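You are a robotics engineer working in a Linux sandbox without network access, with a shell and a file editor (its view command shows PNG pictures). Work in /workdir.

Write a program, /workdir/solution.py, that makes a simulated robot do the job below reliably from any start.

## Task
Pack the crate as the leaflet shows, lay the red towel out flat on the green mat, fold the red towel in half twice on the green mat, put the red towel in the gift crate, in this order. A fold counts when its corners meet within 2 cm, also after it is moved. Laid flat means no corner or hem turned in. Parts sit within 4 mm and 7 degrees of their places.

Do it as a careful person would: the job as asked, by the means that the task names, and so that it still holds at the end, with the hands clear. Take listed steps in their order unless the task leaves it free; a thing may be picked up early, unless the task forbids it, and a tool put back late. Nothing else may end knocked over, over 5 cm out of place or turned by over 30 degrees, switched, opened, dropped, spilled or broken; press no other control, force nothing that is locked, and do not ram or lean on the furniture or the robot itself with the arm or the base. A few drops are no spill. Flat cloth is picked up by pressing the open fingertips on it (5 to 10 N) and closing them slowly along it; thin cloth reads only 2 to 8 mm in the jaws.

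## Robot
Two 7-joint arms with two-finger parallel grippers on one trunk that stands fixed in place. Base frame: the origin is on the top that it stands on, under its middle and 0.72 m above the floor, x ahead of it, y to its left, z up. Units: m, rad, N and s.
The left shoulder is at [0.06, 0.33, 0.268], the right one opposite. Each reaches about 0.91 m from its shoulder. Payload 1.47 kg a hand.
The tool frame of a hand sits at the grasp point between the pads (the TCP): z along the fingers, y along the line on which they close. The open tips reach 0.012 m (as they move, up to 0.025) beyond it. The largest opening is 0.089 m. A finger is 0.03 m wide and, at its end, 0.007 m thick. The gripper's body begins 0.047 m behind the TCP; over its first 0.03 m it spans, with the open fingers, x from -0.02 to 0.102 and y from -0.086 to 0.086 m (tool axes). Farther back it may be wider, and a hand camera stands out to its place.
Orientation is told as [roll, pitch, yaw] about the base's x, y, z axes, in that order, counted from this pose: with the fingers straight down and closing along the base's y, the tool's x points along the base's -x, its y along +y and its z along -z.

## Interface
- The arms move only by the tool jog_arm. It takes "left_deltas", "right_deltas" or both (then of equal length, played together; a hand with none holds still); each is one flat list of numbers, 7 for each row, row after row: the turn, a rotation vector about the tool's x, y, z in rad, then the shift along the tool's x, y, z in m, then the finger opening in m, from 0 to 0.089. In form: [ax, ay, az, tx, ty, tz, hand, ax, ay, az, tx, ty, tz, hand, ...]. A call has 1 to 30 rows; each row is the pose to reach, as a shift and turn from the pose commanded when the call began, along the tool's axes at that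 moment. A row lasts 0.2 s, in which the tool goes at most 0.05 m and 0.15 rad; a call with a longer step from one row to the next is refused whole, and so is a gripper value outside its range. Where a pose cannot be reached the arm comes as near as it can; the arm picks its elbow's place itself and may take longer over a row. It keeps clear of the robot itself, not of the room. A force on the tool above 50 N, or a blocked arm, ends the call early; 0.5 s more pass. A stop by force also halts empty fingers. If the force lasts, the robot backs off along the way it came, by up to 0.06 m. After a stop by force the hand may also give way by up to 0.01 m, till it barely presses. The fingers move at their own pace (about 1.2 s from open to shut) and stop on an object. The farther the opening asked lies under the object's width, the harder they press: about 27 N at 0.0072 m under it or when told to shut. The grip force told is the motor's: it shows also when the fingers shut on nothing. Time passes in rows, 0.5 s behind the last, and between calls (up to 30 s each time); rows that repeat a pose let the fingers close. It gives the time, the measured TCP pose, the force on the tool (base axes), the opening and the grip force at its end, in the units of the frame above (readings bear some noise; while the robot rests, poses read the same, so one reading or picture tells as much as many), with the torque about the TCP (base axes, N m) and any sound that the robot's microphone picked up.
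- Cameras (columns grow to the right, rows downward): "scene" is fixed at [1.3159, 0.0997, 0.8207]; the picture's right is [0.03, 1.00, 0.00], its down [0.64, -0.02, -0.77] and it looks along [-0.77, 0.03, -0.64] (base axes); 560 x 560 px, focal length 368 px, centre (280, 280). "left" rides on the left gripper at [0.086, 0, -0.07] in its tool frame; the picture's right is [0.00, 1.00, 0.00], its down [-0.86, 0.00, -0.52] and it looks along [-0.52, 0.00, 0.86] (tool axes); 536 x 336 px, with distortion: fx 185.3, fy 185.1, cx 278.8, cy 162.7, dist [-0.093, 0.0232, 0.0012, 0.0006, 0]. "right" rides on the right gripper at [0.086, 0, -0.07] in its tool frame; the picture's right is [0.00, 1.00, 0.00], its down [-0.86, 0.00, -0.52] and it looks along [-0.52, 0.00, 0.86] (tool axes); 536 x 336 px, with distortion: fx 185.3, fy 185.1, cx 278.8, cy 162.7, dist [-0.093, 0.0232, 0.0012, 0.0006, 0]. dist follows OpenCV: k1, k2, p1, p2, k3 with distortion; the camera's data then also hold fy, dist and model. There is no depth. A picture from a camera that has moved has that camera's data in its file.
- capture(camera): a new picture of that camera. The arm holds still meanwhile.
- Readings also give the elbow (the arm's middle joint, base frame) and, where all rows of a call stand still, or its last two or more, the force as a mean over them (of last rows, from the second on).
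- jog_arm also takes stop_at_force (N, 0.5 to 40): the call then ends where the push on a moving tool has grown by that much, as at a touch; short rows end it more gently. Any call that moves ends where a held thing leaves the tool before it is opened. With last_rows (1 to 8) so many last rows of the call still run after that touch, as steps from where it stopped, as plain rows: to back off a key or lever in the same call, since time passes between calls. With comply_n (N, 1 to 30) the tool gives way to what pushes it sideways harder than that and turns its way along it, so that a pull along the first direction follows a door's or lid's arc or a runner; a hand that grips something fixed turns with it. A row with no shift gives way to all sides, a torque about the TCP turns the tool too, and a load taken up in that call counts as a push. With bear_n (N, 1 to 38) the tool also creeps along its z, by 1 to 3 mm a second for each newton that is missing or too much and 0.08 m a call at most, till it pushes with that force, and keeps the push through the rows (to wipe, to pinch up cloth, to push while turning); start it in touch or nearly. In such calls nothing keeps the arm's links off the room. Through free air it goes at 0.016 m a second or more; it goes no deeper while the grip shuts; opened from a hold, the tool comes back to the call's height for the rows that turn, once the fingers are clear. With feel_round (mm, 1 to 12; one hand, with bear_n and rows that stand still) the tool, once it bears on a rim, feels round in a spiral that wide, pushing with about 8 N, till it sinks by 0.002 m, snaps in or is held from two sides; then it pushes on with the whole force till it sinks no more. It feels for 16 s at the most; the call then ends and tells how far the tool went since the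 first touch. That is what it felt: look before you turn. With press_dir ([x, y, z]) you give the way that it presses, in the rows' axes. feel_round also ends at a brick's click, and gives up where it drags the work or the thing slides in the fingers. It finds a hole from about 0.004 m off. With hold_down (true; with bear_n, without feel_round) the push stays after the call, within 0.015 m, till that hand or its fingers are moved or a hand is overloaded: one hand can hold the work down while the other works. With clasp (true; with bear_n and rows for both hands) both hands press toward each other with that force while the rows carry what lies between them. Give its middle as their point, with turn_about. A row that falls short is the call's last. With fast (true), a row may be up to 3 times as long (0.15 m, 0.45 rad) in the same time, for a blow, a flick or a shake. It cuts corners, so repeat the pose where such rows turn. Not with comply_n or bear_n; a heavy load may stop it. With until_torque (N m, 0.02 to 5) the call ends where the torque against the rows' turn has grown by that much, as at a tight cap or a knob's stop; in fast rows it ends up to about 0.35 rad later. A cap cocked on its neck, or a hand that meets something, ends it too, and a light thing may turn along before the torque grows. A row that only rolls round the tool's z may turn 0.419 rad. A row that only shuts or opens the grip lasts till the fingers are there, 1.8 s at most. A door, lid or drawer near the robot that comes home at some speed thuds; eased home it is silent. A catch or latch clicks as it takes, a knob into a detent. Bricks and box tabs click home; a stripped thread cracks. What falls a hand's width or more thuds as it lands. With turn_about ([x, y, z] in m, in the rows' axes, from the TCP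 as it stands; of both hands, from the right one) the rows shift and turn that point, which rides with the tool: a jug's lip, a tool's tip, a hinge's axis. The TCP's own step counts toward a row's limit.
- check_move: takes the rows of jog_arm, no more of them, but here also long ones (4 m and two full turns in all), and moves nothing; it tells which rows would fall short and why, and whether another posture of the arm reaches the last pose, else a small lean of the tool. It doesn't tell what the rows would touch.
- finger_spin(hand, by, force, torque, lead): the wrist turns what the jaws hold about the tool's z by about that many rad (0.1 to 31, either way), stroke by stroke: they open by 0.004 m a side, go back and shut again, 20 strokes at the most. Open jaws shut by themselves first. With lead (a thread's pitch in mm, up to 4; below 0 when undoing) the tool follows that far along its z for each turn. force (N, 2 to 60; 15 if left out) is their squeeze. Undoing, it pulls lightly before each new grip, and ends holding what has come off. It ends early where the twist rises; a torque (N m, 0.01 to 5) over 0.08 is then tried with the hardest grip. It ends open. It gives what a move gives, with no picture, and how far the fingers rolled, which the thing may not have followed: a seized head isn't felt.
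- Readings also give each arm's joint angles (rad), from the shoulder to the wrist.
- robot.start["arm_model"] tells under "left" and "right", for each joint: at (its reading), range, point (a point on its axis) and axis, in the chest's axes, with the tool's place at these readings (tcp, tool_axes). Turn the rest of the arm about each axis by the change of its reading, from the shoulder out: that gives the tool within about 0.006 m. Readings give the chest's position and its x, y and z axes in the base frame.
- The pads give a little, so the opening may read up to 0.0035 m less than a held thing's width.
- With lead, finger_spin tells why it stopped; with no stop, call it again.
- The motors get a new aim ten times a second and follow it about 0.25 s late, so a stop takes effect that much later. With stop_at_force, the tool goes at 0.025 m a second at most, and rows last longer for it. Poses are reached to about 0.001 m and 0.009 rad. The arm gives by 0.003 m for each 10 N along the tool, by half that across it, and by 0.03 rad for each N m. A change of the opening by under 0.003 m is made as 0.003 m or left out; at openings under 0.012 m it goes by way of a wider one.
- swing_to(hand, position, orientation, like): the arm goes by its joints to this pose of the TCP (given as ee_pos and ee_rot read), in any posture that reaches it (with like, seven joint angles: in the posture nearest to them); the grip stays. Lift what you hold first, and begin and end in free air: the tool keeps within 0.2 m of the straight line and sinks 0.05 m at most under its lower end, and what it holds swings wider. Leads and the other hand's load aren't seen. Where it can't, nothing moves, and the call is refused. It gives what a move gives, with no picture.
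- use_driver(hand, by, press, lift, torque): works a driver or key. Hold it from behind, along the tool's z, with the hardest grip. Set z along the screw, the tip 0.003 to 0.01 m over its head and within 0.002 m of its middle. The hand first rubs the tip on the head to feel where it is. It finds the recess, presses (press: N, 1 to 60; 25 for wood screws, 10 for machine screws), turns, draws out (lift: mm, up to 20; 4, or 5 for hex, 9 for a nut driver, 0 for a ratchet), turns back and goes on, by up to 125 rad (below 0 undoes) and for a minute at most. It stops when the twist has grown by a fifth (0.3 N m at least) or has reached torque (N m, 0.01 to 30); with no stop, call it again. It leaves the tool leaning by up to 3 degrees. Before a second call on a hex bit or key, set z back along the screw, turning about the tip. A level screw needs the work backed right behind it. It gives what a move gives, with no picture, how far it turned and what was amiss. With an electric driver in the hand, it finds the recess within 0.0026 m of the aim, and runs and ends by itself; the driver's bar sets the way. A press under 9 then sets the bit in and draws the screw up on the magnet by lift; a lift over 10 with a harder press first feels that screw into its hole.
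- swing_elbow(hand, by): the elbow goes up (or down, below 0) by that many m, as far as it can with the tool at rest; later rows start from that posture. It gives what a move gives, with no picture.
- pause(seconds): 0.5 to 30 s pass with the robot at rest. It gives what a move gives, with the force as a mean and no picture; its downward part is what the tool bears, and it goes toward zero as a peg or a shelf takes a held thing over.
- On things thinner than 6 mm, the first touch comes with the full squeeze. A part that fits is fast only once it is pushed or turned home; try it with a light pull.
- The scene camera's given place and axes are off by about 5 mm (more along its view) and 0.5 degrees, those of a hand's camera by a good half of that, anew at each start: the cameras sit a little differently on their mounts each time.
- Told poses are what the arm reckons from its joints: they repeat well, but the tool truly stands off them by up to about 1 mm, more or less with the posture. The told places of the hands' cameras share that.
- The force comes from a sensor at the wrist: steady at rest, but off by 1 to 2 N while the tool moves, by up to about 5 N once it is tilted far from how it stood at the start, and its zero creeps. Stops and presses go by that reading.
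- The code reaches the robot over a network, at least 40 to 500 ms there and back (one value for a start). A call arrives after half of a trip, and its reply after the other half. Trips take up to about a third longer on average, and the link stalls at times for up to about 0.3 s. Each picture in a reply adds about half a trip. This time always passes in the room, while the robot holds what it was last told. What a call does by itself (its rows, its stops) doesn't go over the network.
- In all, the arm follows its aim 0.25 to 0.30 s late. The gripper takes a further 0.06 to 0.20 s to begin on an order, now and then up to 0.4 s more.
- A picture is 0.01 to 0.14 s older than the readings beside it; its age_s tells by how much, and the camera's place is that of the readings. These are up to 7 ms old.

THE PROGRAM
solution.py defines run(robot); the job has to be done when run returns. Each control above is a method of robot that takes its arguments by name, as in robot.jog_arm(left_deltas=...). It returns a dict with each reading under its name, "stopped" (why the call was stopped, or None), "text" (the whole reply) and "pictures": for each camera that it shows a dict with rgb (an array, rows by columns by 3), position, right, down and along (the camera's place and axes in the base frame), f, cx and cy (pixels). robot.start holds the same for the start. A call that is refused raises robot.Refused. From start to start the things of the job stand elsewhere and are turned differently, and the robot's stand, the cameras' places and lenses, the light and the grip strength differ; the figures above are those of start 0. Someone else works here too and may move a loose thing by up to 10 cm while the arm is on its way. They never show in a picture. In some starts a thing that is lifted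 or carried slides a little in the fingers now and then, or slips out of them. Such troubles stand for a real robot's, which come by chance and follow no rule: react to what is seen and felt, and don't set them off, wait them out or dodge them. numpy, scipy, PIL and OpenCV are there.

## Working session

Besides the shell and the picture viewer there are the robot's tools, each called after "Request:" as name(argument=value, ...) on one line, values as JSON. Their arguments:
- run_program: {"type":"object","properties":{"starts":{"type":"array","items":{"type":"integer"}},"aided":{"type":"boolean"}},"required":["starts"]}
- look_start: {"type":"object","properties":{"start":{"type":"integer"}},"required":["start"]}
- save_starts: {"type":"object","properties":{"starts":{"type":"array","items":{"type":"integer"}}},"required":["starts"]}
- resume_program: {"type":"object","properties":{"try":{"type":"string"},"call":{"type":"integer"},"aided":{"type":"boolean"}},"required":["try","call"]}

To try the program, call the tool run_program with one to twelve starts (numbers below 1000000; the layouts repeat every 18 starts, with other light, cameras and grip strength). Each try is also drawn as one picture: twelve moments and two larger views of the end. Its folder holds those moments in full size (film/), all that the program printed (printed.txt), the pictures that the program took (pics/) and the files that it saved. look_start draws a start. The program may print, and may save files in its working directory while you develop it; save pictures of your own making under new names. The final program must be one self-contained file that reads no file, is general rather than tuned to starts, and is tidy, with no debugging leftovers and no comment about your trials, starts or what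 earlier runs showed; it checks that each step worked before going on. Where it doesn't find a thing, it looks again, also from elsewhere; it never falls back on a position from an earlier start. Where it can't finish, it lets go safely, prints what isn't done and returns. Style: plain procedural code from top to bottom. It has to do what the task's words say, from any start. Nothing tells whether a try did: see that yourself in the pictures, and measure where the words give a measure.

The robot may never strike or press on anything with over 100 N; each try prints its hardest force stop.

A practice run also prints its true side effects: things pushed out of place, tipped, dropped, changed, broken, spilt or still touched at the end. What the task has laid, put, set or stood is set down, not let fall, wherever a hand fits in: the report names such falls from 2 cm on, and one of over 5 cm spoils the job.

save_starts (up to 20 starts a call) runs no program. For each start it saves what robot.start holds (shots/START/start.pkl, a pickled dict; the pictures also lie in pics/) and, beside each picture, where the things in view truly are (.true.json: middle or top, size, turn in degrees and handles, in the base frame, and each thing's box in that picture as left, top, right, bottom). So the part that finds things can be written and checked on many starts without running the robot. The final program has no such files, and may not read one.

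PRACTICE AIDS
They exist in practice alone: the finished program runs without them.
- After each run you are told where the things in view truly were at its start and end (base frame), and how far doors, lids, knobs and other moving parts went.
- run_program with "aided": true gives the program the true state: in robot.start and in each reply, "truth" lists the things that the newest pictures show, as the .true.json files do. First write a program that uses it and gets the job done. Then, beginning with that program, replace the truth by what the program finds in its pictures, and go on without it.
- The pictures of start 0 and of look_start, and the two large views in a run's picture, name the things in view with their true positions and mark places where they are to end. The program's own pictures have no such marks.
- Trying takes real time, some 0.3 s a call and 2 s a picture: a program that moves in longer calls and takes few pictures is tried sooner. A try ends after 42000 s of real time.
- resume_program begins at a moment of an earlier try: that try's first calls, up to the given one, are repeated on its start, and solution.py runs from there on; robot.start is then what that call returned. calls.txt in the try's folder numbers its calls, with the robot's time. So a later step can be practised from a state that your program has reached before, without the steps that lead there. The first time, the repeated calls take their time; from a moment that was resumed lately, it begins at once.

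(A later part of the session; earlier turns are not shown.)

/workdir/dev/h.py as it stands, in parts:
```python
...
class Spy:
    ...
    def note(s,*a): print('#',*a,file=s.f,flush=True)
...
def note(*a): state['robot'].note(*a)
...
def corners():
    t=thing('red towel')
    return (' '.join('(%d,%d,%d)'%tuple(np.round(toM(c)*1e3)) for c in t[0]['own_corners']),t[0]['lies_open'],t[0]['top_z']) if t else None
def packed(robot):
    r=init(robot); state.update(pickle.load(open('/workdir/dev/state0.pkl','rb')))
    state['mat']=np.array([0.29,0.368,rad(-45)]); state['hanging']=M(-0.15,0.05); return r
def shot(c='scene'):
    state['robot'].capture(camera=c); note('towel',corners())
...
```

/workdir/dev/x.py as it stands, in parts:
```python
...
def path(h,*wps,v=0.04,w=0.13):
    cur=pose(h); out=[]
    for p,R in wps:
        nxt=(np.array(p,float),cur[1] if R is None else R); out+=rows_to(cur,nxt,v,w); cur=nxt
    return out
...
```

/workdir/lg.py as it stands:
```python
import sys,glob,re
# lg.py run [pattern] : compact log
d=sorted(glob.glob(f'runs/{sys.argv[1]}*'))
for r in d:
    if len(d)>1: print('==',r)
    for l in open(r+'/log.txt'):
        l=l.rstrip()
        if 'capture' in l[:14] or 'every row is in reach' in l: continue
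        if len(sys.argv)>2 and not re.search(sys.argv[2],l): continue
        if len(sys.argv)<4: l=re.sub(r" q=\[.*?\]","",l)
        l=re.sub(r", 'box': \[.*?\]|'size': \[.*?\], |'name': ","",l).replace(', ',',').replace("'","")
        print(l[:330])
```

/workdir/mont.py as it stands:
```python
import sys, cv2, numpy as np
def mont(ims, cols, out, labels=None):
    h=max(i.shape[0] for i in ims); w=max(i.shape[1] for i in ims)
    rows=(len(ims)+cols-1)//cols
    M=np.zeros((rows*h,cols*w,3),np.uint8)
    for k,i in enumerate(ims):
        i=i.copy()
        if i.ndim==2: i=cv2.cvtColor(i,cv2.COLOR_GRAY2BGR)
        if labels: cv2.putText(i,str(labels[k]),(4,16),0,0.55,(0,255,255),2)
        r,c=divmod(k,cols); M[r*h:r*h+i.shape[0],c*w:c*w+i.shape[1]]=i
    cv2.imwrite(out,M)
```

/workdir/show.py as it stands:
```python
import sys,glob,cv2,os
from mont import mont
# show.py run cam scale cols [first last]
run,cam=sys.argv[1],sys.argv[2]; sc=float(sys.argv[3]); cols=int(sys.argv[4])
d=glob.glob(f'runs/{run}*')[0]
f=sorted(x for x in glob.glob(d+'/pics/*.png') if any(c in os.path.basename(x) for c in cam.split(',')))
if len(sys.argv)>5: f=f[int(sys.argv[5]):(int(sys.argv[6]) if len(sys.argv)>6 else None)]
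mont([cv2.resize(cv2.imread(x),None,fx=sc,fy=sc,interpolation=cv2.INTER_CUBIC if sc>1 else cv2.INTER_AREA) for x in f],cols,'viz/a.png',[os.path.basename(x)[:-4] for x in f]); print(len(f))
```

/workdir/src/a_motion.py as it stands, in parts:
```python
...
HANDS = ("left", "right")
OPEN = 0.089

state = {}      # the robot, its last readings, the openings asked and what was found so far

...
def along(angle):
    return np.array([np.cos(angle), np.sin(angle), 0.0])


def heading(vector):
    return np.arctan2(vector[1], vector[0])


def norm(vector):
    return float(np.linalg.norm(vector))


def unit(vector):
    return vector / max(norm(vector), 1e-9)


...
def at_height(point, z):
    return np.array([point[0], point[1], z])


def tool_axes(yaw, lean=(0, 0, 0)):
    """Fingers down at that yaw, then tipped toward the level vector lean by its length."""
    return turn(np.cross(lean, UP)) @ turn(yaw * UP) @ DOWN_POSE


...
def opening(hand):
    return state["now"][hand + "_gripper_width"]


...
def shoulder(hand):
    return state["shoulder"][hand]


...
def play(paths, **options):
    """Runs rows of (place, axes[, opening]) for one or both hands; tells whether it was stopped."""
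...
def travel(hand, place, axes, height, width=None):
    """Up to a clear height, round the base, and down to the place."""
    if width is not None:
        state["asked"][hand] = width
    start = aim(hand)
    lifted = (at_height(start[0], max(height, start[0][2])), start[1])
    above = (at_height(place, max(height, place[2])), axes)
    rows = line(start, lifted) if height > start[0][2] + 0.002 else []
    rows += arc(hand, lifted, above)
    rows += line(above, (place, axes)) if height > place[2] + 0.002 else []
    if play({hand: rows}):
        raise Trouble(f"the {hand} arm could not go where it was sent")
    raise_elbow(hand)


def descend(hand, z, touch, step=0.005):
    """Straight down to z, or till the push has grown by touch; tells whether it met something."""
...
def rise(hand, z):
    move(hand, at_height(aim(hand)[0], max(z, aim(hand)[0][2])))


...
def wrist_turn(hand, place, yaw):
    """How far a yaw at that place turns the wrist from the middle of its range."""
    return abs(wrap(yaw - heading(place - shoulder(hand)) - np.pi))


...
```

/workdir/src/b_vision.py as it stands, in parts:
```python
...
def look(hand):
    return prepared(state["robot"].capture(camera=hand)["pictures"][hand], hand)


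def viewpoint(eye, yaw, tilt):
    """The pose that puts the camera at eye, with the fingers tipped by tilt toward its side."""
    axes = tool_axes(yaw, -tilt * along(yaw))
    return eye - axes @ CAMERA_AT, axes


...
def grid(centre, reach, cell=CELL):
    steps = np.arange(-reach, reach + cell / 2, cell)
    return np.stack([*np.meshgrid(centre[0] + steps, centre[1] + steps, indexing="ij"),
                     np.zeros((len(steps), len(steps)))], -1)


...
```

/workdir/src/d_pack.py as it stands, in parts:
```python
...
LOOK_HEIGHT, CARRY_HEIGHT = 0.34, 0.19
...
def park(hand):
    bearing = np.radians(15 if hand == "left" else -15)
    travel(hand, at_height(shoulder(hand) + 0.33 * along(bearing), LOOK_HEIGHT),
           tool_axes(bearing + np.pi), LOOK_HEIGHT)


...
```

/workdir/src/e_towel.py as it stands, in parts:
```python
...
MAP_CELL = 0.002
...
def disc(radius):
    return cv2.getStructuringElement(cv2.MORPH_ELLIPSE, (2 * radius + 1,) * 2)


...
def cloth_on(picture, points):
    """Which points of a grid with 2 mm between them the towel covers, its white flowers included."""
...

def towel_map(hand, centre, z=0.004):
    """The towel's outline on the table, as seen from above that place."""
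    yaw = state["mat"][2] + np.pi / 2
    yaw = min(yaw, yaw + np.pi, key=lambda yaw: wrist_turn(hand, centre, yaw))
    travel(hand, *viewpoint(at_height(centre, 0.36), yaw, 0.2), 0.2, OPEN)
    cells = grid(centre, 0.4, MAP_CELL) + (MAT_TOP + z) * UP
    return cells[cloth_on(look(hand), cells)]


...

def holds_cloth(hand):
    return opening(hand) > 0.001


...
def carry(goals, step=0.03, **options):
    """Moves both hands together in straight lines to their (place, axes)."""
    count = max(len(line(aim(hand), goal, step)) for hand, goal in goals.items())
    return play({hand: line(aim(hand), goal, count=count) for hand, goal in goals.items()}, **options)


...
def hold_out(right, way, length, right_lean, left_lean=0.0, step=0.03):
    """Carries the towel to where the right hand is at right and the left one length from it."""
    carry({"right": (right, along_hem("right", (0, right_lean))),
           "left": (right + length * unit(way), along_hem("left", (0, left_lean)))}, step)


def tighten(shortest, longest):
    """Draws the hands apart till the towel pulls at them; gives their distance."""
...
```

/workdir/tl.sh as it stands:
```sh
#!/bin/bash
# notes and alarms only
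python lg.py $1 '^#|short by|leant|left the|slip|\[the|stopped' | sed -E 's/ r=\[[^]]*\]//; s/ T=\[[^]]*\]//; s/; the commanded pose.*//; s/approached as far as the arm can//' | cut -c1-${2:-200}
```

Request:
resume_program(try="030_start2", call=40, aided=true)

```text
start 2: the program ran to its end; ended at 109 s after 12 calls; force stops 0; side effects: gc towel is still touched; picture: runs/031_start2/film.png
truly, at the start (base frame, m): long divider middle [0.544, 0.056, 0.031], turned -135.0 degrees; short divider middle [0.47, 0.067, 0.031], turned -135.0 degrees; short divider middle [0.428, 0.11, 0.031], turned -135.0 degrees; greeting board middle [0.527, 0.166, 0.049], turned 135.0 degrees; tea tin middle [0.655, 0.223, 0.035], turned 138.0 degrees; candle tin middle [0.712, 0.157, 0.031], turned -137.0 degrees; cocoa tin middle [0.63, -0.013, 0.033], turned -48.0 degrees; red towel middle [0.321, 0.337, 0.024], its own corners [[0.337, 0.36, 0.01], [0.214, 0.341, 0.004], [0.396, 0.326, 0.04], [0.473, 0.302, 0.004]], 24% lying open; green mat top [0.29, 0.368, 0.003], turned 135.0 degrees; gift crate top [0.064, 0.686, 0.005], turned 135.0 degrees; gift crate leaflet middle [0.38, -0.133, 0.133], turned 132.0 degrees
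truly, at the end (base frame, m): long divider middle [0.544, 0.056, 0.031], turned -135.0 degrees; short divider middle [0.47, 0.067, 0.031], turned -135.0 degrees; short divider middle [0.428, 0.11, 0.031], turned -135.0 degrees; greeting board middle [0.527, 0.166, 0.049], turned 135.0 degrees; tea tin middle [0.655, 0.223, 0.035], turned 138.0 degrees; candle tin middle [0.712, 0.157, 0.031], turned -137.0 degrees; cocoa tin middle [0.63, -0.013, 0.033], turned -48.0 degrees; red towel middle [0.338, 0.444, 0.268], its own corners [[0.269, 0.555, 0.337], [0.47, 0.267, 0.358], [0.341, 0.481, 0.259], [0.251, 0.558, 0.094]], 20% lying open; green mat top [0.29, 0.368, 0.003], turned 135.0 degrees; gift crate middle [0.032, 0.654, 0.021], turned 135.0 degrees
```

```bash
cd /workdir && ./tl.sh 031
```

```text
# towel ((146,117,334) (-200,56,354) (27,113,220) (153,78,107),0.24,0.369)
# up
# towel ((146,118,335) (-202,56,353) (21,109,208) (139,76,102),0.22,0.368)
# side
# towel ((146,118,334) (-200,56,354) (21,117,206) (116,139,103),0.19,0.369)
# right high
# towel ((-10,150,207) (-168,6,492) (-112,45,253) (-80,-15,70),0.14,0.503)
# shake
# towel ((-10,150,206) (-168,6,493) (-101,77,258) (-121,13,66),0.13,0.505)
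# towel ((147,117,334) (-198,55,356) (43,115,256) (163,84,93),0.2,0.37)
```

```bash
cd /workdir && grep -n -A1 "pinched 0.0069" runs/030_start4/log.txt | cut -c1-60; python - <<'E'
s=open('src/e_towel.py').read()
i=s.index('def towel_map'); j=s.index('def holds_cloth')
s=s[:i]+'''def towel_map(hand, centre):
    """A grid on the table and the towel's part of it, as seen from above that place."""
    yaw = state["mat"][2] + np.pi / 2
    yaw = min(yaw, yaw + np.pi, key=lambda yaw: wrist_turn(hand, centre, yaw))
    travel(hand, *viewpoint(at_height(centre, 0.36), yaw, 0.2), 0.2, OPEN)
    cells = grid(centre, 0.4, MAP_CELL) + (MAT_TOP + 0.002) * UP
    return cells, cloth_on(look(hand), cells)


def peaks(cells, cloth):
    """The sharp points of the towel's outline, each with the direction from it into the cloth."""
    kernel = disc(13) / disc(13).sum()
    filled = cv2.filter2D(cloth * 1.0, -1, kernel)
    filled[~cloth] = 1
    found = []
    for index in np.argwhere((filled < 0.37) & (filled == ndimage.minimum_filter(filled, 15))):
        tip = cells[tuple(index)]
        near = cells[cloth & (np.linalg.norm(cells - tip, axis=-1) < 0.03)]
        found.append((tip, unit(near.mean(0) - tip)))
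    return found


# ---------------------------------------------------------------- taking hold of it

def pinch(hand, tip, inward, toward, inset=0.012, width=0.05, press=7.0):
    """Presses the open fingertips on a corner or hem and closes them slowly across it.

    The hand's camera is turned to the side of toward. Tells whether the fingers hold cloth.
    """
    side = np.cross(inward, UP)
    yaw = heading(side if side @ toward < 0 else -side)
    travel(hand, at_height(tip + inset * inward, 0.06), tool_axes(yaw), 0.12, width)
    descend(hand, 0.032, press)
    widths = np.r_[[width] * 4, np.linspace(width, 0, 9)[1:], [0.0] * 3]
    if play({hand: [(*aim(hand), width) for width in widths]}, bear_n=press):
        play({hand: [(*aim(hand), width) for width in widths[widths < opening(hand)]]}, bear_n=press)
    rise(hand, 0.05)
    note("pinched", hand, mm(tip), opening(hand), state["now"][hand + "_grip_force"])
    return holds_cloth(hand)


'''+s[j:]
s+='''

def let_go(away=(0, 0, 0)):
    play({hand: [(*aim(hand), 0.025)] for hand in HANDS})
    carry({hand: (at_height(aim(hand)[0] + away, max(0.13, aim(hand)[0][2])), aim(hand)[1]) for hand in HANDS})
'''
open('src/e_towel.py','w').write(s)
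E
cat > solution.py <<'E'
import sys; sys.path.insert(0,'/workdir')
from dev.h import *
@guarded
def run(robot):
    r=packed(robot); state['mount']['left'][:]=0; state['gains']={h:np.ones(3) for h in HANDS}
    hold_out(M(-0.17,0.08,0.34),U+0.1*V,0.33,0.8)
    D=tighten(0.33,0.39)
    hold_out(M(-0.17,0.12,0.26),U+0.2*V,D,0.9); shot()
    hold_out(M(-0.17,-0.12,0.15),U+0.2*V,D,0.2,-0.25,step=0.02); shot()
    let_go(); park('right')
    cells,cloth=towel_map('left',M(0.0,0.04)); note('first',corners())
    P=peaks(cells,cloth); note([mm(p[0]) for p in P])
    a=max(P,key=lambda p:p[0]@(V-0.6*U)); b=max(P,key=lambda p:p[0]@(V+0.6*U))
    pinch('left',*b,-U); pinch('right',*a,U); shot('left'); shot('right')
    D=norm(aim('left')[0]-aim('right')[0])
    hold_out(M(-0.16,0.05,0.34),U+0.1*V,0.33,0.8)
    D=tighten(0.33,0.39); shot()
    hold_out(M(-0.16,0.2,0.35),U+0.1*V,D,1.15); hold_out(M(-0.16,0.2,0.28),U+0.1*V,D,1.15); shot()
    hold_out(M(-0.16,-0.03,0.06),U,D,0.3,-0.25,step=0.02); shot()
    hold_out(M(-0.16,-0.075,0.035),U,D,0.1,-0.35,step=0.01); shot()
    let_go(); park('right'); cells,cloth=towel_map('left',M(0.0,0.04)); note('end',corners()); note([mm(p[0]) for p in peaks(cells,cloth)])
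E
```

```text
53:# pinched 0.0069 3.6
54-41 jog_a t=104.1 (6) l n=1 p=[0.3194, 0.5077, 0.0482] r=[
```

Request:
resume_program(try="030_start4", call=41, aided=true)

```text
start 4: the program ran to its end; ended at 151 s after 22 calls; force stops 1, the hardest at 66 N; side effects: none; picture: runs/032_start4/film.png
truly, at the start (base frame, m): long divider middle [0.544, 0.056, 0.031], turned -135.0 degrees; short divider middle [0.47, 0.067, 0.031], turned -135.0 degrees; short divider middle [0.428, 0.11, 0.031], turned -135.0 degrees; greeting board middle [0.527, 0.166, 0.049], turned 135.0 degrees; tea tin middle [0.633, 0.214, 0.035], turned 68.0 degrees; candle tin middle [0.66, 0.045, 0.031], turned -8.0 degrees; cocoa tin middle [0.594, 0.297, 0.033], turned 142.0 degrees; red towel middle [0.341, 0.31, 0.024], its own corners [[0.371, 0.285, 0.006], [0.25, 0.334, 0.004], [0.396, 0.256, 0.041], [0.481, 0.24, 0.004]], 23% lying open; green mat top [0.29, 0.368, 0.003], turned 135.0 degrees; gift crate top [0.064, 0.686, 0.005], turned 135.0 degrees; gift crate leaflet middle [0.378, -0.112, 0.133], turned 135.0 degrees
truly, at the end (base frame, m): long divider middle [0.554, 0.066, 0.031], turned -136.0 degrees; short divider middle [0.47, 0.067, 0.031], turned -135.0 degrees; short divider middle [0.428, 0.11, 0.031], turned -135.0 degrees; greeting board middle [0.527, 0.166, 0.049], turned 135.0 degrees; tea tin middle [0.633, 0.214, 0.035], turned 68.0 degrees; candle tin middle [0.66, 0.045, 0.031], turned -8.0 degrees; cocoa tin middle [0.594, 0.297, 0.033], turned 142.0 degrees; red towel middle [0.265, 0.344, 0.006], its own corners [[0.163, 0.506, 0.006], [0.349, 0.175, 0.006], [0.401, 0.247, 0.004], [0.283, 0.571, 0.004]],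 72% lying open; green mat top [0.29, 0.368, 0.003], turned 135.0 degrees; gift crate top [0.064, 0.686, 0.005], turned 135.0 degrees; gift crate leaflet middle [0.378, -0.054, 0.147], turned 152.0 degrees; gift crate middle [0.032, 0.654, 0.021], turned 135.0 degrees
```

```bash
cd /workdir && ./tl.sh 032; python show.py 032 left,right 0.8 2
```

```text
# taut 0.37800000000000006 0.7034991096844017
# towel ((187,193,235) (-178,126,254) (-176,60,32) (192,159,1),0.21,0.271)
# towel ((187,-52,126) (-180,-119,144) (-158,-8,1) (147,133,1),0.63,0.169)
# first ((183,-1,3) (-181,-98,3) (-162,-5,1) (147,133,1),0.72,0.028)
# [(215,-59,2),(154,138,2),(-161,-166,2),(-190,15,2)]
# pinched left (154,138,2) 0.0 15.3
22 jog_a t=151.1 (4) r n=26 p=[0.5479,-0.1553,0.2603] F=[0.8,-1.2,-0.6] w=0.0535 g=1.3  [stops so far: 1,the hardest at 66 N,stopped in row 14 (right hand): the force on the tool passed its limit at 6
# FAILED Trouble(the right arm could not go where it was sent) [(run,14),(pinch,900),(travel,187)]
1
```

View /workdir/viz/a.png

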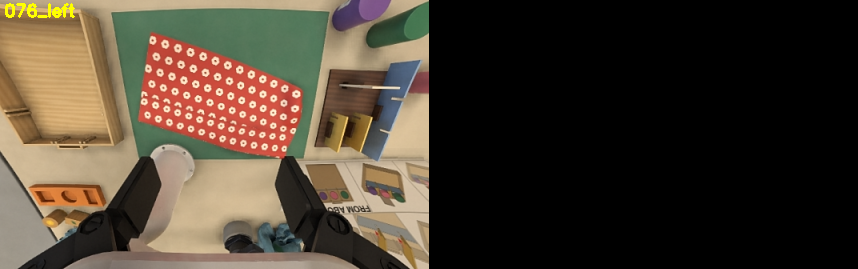

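```bash
cd /workdir && python - <<'E'
s=open('src/a_motion.py').read()
s=s.replace('''    above = (at_height(place, max(height, place[2])), axes)
''','''    above = (at_height(place, max(height, place[2], min(start[0][2], SAFE_HEIGHT))), axes)
''').replace('''if height > place[2] + 0.002 else []''','''if above[0][2] > place[2] + 0.002 else []''')
s=s.replace('OPEN = 0.089\n','OPEN = 0.089\nSAFE_HEIGHT = 0.34     # of a hand that passes over the leaflet\n')
open('src/a_motion.py','w').write(s)
s=open('src/d_pack.py').read()
s=s.replace('''    travel(hand, at_height(shoulder(hand) + 0.33 * along(bearing), LOOK_HEIGHT),
           tool_axes(bearing + np.pi), LOOK_HEIGHT)
''','''    travel(hand, at_height(shoulder(hand) + 0.33 * along(bearing), SAFE_HEIGHT),
           tool_axes(bearing + np.pi), SAFE_HEIGHT)
''')
open('src/d_pack.py','w').write(s)
s=open('src/e_towel.py').read()
s=s.replace("inset=0.012, width=0.05","inset=0.018, width=0.06")
open('src/e_towel.py','w').write(s)
s=open('solution.py').read()
s=s.replace("hold_out(M(-0.17,0.12,0.26),U+0.2*V,D,0.9)","hold_out(M(-0.17,0.17,0.3),U+0.2*V,D,1.1); hold_out(M(-0.17,0.17,0.25),U+0.2*V,D,1.1)")
s=s.replace("hold_out(M(-0.17,-0.12,0.15),U+0.2*V,D,0.2,-0.25,step=0.02)","hold_out(M(-0.17,0.0,0.11),U+0.2*V,D,0.6,step=0.02); hold_out(M(-0.17,-0.13,0.11),U+0.2*V,D,0.2,-0.25,step=0.02)")
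open('solution.py','w').write(s)
E
```

```text
(no output)
```

Request:
resume_program(try="030_start4", call=41, aided=true)

```text
start 4: the program ran to its end; ended at 158 s after 24 calls; force stops 0; side effects: gc towel is still touched; picture: runs/033_start4/film.png
truly, at the start (base frame, m): long divider middle [0.544, 0.056, 0.031], turned -135.0 degrees; short divider middle [0.47, 0.067, 0.031], turned -135.0 degrees; short divider middle [0.428, 0.11, 0.031], turned -135.0 degrees; greeting board middle [0.527, 0.166, 0.049], turned 135.0 degrees; tea tin middle [0.633, 0.214, 0.035], turned 68.0 degrees; candle tin middle [0.66, 0.045, 0.031], turned -8.0 degrees; cocoa tin middle [0.594, 0.297, 0.033], turned 142.0 degrees; red towel middle [0.341, 0.31, 0.024], its own corners [[0.371, 0.285, 0.006], [0.25, 0.334, 0.004], [0.396, 0.256, 0.041], [0.481, 0.24, 0.004]], 23% lying open; green mat top [0.29, 0.368, 0.003], turned 135.0 degrees; gift crate top [0.064, 0.686, 0.005], turned 135.0 degrees; gift crate leaflet middle [0.378, -0.112, 0.133], turned 135.0 degrees
truly, at the end (base frame, m): long divider middle [0.544, 0.056, 0.031], turned -135.0 degrees; short divider middle [0.47, 0.067, 0.031], turned -135.0 degrees; short divider middle [0.428, 0.11, 0.031], turned -135.0 degrees; greeting board middle [0.527, 0.166, 0.049], turned 135.0 degrees; tea tin middle [0.633, 0.214, 0.035], turned 68.0 degrees; candle tin middle [0.66, 0.045, 0.031], turned -8.0 degrees; cocoa tin middle [0.594, 0.297, 0.033], turned 142.0 degrees; red towel middle [0.28, 0.364, 0.008], its own corners [[0.158, 0.519, 0.006], [0.344, 0.183, 0.007], [0.437, 0.259, 0.004], [0.308, 0.569, 0.016]], 73% lying open; green mat top [0.29, 0.368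, 0.003], turned 135.0 degrees; gift crate top [0.064, 0.686, 0.005], turned 135.0 degrees; gift crate middle [0.032, 0.654, 0.021], turned 135.0 degrees; gift crate leaflet middle [0.378, -0.112, 0.133], turned 135.0 degrees
```

```bash
cd /workdir && ./tl.sh 033; python show.py 033 left,right 0.8 2
```

```text
# taut 0.37800000000000006 0.7034991096844017
# towel ((187,243,226) (-178,175,245) (-179,124,16) (184,236,-33),0.19,0.259)
# towel ((187,-63,87) (-178,-129,104) (-181,27,1) (134,158,1),0.69,0.129)
# first ((188,-8,3) (-177,-100,2) (-180,26,1) (134,158,1),0.74,0.04)
# [(214,-49,2),(141,162,2),(-173,-150,2),(-175,29,2)]
# pinched left (141,162,2) 0.0023 27.7
24 jog_a t=157.7 (17) r n=30 p=[0.4867,0.1498,0.3417] F=[0.0,-0.3,0.1] w=0.0597 g=0.0  [right hand out of reach,: row 22 (row 22: the arm is stretched; short by 0.026 m and 0.035 rad)]
# FAILED Trouble(the right arm could not go where it was sent) [(run,14),(pinch,901),(travel,188)]
1
```

View /workdir/viz/a.png

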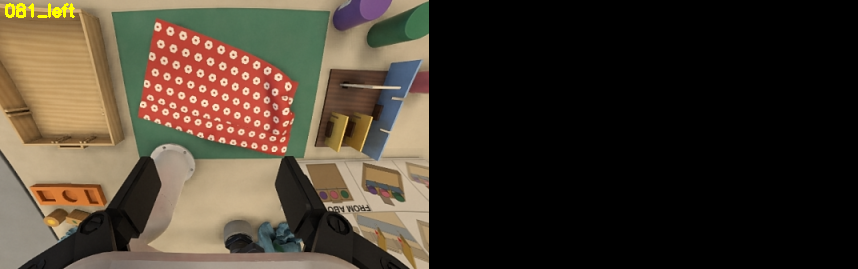

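```bash
cd /workdir && ls && wc -l src/*.py dev/h.py solution.py && cat src/a_motion.py
```

```text
dev
lg.py
mont.py
pics
runs
shots
show.py
solution.py
src
start0
tl.sh
viz
  228 src/a_motion.py
  206 src/b_vision.py
  130 src/c_things.py
  261 src/d_pack.py
  175 src/e_towel.py
   57 dev/h.py
   21 solution.py
 1078 total
"""Packs the gift crate, lays the towel flat, folds it twice and puts it into the crate."""
import cv2
import numpy as np
from scipy import ndimage
from scipy.optimize import least_squares
from scipy.spatial.transform import Rotation
from scipy.special import expit

UP = np.array([0.0, 0.0, 1.0])
DOWN_POSE = np.diag([-1.0, 1.0, -1.0])      # tool axes at roll = pitch = yaw = 0
CAMERA_AT = np.array([0.086, 0.0, -0.07])   # hand camera, in the tool frame
CAMERA_AXES = np.array([[0, 1, 0], [-0.8558, 0, -0.5173], [-0.5173, 0, 0.8558]]).T
HANDS = ("left", "right")
OPEN = 0.089
SAFE_HEIGHT = 0.34     # of a hand that passes over the leaflet

state = {}      # the robot, its last readings, the openings asked and what was found so far


class Trouble(Exception):
    """A step could not be finished."""


# ---------------------------------------------------------------- geometry

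def turn(vector):
    return cv2.Rodrigues(np.asarray(vector, float))[0]


def turn_between(a, b):
    """Rotation vector, in base axes, that takes the axes a to the axes b."""
    return Rotation.from_matrix(b @ a.T).as_rotvec()


def along(angle):
    return np.array([np.cos(angle), np.sin(angle), 0.0])


def heading(vector):
    return np.arctan2(vector[1], vector[0])


def norm(vector):
    return float(np.linalg.norm(vector))


def unit(vector):
    return vector / max(norm(vector), 1e-9)


def wrap(angle, period=2 * np.pi):
    return (angle + period / 2) % period - period / 2


def at_height(point, z):
    return np.array([point[0], point[1], z])


def tool_axes(yaw, lean=(0, 0, 0)):
    """Fingers down at that yaw, then tipped toward the level vector lean by its length."""
    return turn(np.cross(lean, UP)) @ turn(yaw * UP) @ DOWN_POSE


def yaw_and_lean(axes):
    fingers = axes[:, 2]
    lean = unit(at_height(fingers, 0)) * np.arccos(np.clip(-fingers[2], -1, 1))
    return heading(-(turn(np.cross(UP, lean)) @ axes)[:, 0]), lean


# ---------------------------------------------------------------- moving the arms

def pose(hand):
    now = state["now"]
    axes = Rotation.from_euler("xyz", now[hand + "_ee_rot"]).as_matrix() @ DOWN_POSE
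    return np.array(now[hand + "_ee_pos"]), axes


def aim(hand):
    return state["aim"].get(hand) or pose(hand)


def opening(hand):
    return state["now"][hand + "_gripper_width"]


def force(hand):
    return np.array(state["now"][hand + "_force"])


def wrench(hand):
    return np.array([state["now"][hand + "_force"], state["now"][hand + "_ft_torque"]])


def shoulder(hand):
    return state["shoulder"][hand]


def deltas(hand, rows):
    """Rows of (place, axes, opening) in the form that the arm takes; turns may pass half a round."""
    (here, axes), flat, last = aim(hand), [], np.zeros(3)
    for place, row_axes, width in rows:
        twist = axes.T @ turn_between(axes, row_axes)
        last = min(twist, twist - 2 * np.pi * unit(twist), key=lambda other: norm(other - last))
        flat += [*last, *(axes.T @ (place - here)), width]
    return {hand + "_deltas": [float(value) for value in flat]}


def play(paths, **options):
    """Runs rows of (place, axes[, opening]) for one or both hands; tells whether it was stopped."""
    count = max(len(rows) for rows in paths.values())
    for first in range(0, count, 30):
        orders = {}
        for hand, rows in paths.items():
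            part = []
            for row in (rows + rows[-1:] * count)[first:min(first + 30, count)]:
                if len(row) > 2:
                    state["asked"][hand] = row[2]
                part.append((*row[:2], state["asked"][hand]))
            orders.update(deltas(hand, part))
            state["aim"][hand] = part[-1][:2]
        state["now"] = state["robot"].jog_arm(**orders, **options)
        for hand in paths:
            follow_aim(hand, bool(state["now"]["stopped"] or "bear_n" in options))
        if state["now"]["stopped"] or "out of reach" in state["now"]["text"]:
            return True
    return False


def follow_aim(hand, lost):
    """Keeps track of the commanded pose, which the readings only show in coarse steps."""
    (place, axes), (true_place, true_axes) = aim(hand), pose(hand)
    shift, twist = true_place - place, turn_between(axes, true_axes)
    lost = lost or norm(shift) > 0.01 or norm(twist) > 0.06
    share = 1.0 if lost else 0.2 if norm(force(hand)) < 1.5 else 0.0
    state["aim"][hand] = place + share * shift, turn(share * twist) @ axes


def line(start, end, step=0.04, count=None):
    shift, twist = end[0] - start[0], turn_between(start[1], end[1])
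    count = count or int(max(norm(shift) / step, norm(twist) / 0.13)) + 1
    return [(start[0] + shift * k / count, turn(twist * k / count) @ start[1])
            for k in range(1, count + 1)]


def polar(hand, place, axes):
    """A pose about the shoulder. The yaw is counted so that the last joint never meets its stop."""
    out = place - shoulder(hand)
    bearing = heading(out)
    yaw, lean = yaw_and_lean(axes)
    return np.r_[norm(out[:2]), bearing, place[2], (yaw - bearing) % (2 * np.pi),
                 (turn(-bearing * UP) @ lean)[:2]]


def arc(hand, start, end, step=0.04):
    """Rows that lead round the arm's own base instead of past it."""
    a, b = polar(hand, *start), polar(hand, *end)
    wrist = np.pi - state["wrist sense"][hand] * state["now"][hand + "_joint angles"][6]
    a[3] = wrist + wrap(a[3] - wrist)
    for count in range(1, 300):
        rows = []
        for k in range(count + 1):
            reach, bearing, z, yaw, lean_x, lean_y = a + (b - a) * k / count
            rows.append((at_height(shoulder(hand) + reach * along(bearing), z),
                         tool_axes(yaw + bearing, turn(bearing * UP) @ [lean_x, lean_y, 0])))
        if all(norm(q[0] - p[0]) < step and norm(turn_between(p[1], q[1])) < 0.13
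               for p, q in zip(rows, rows[1:])):
            return rows[1:]


def move(hand, place, axes=None, width=None, step=0.04, **options):
    if width is not None:
        state["asked"][hand] = width
    start = aim(hand)
    return play({hand: line(start, (place, start[1] if axes is None else axes), step)}, **options)


def travel(hand, place, axes, height, width=None):
    """Up to a clear height, round the base, and down to the place."""
    if width is not None:
        state["asked"][hand] = width
    start = aim(hand)
    lifted = (at_height(start[0], max(height, start[0][2])), start[1])
    above = (at_height(place, max(height, place[2], min(start[0][2], SAFE_HEIGHT))), axes)
    rows = line(start, lifted) if height > start[0][2] + 0.002 else []
    rows += arc(hand, lifted, above)
    rows += line(above, (place, axes)) if above[0][2] > place[2] + 0.002 else []
    if play({hand: rows}):
        raise Trouble(f"the {hand} arm could not go where it was sent")
    raise_elbow(hand)


def descend(hand, z, touch, step=0.005):
    """Straight down to z, or till the push has grown by touch; tells whether it met something."""
    place, axes = aim(hand)
    touched = move(hand, at_height(place, z), step=step, stop_at_force=touch)
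    if touched:
        place, axes = line((place, axes), pose(hand), count=2)[0]
        state["aim"][hand] = at_height(place, pose(hand)[0][2]), axes
    return touched


def rise(hand, z):
    move(hand, at_height(aim(hand)[0], max(z, aim(hand)[0][2])))


def set_fingers(hand, width):
    play({hand: [(*aim(hand), width)]})


def can_reach(hand, place, axes):
    rows = arc(hand, aim(hand), (at_height(place, max(place[2], 0.15)), axes))
    rows = rows[::-1][::len(rows) // 10 + 1][::-1] + [(place, axes)]
    orders = deltas(hand, [(*row, state["asked"][hand]) for row in rows])
    return "short" not in state["robot"].check_move(**orders)["text"]


def wrist_turn(hand, place, yaw):
    """How far a yaw at that place turns the wrist from the middle of its range."""
    return abs(wrap(yaw - heading(place - shoulder(hand)) - np.pi))


def raise_elbow(hand):
    """Brings an elbow that has swung out sideways back over the line from shoulder to wrist."""
    place, axes = pose(hand)
    sideways = np.cross(UP, unit(at_height(place - 0.25 * axes[:, 2] - shoulder(hand), 0)))
    if abs((np.array(state["now"][hand + "_elbow"]) - shoulder(hand)) @ sideways) > 0.06:
        state["now"] = state["robot"].swing_elbow(hand=hand, by=0.3)
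        follow_aim(hand, True)
```

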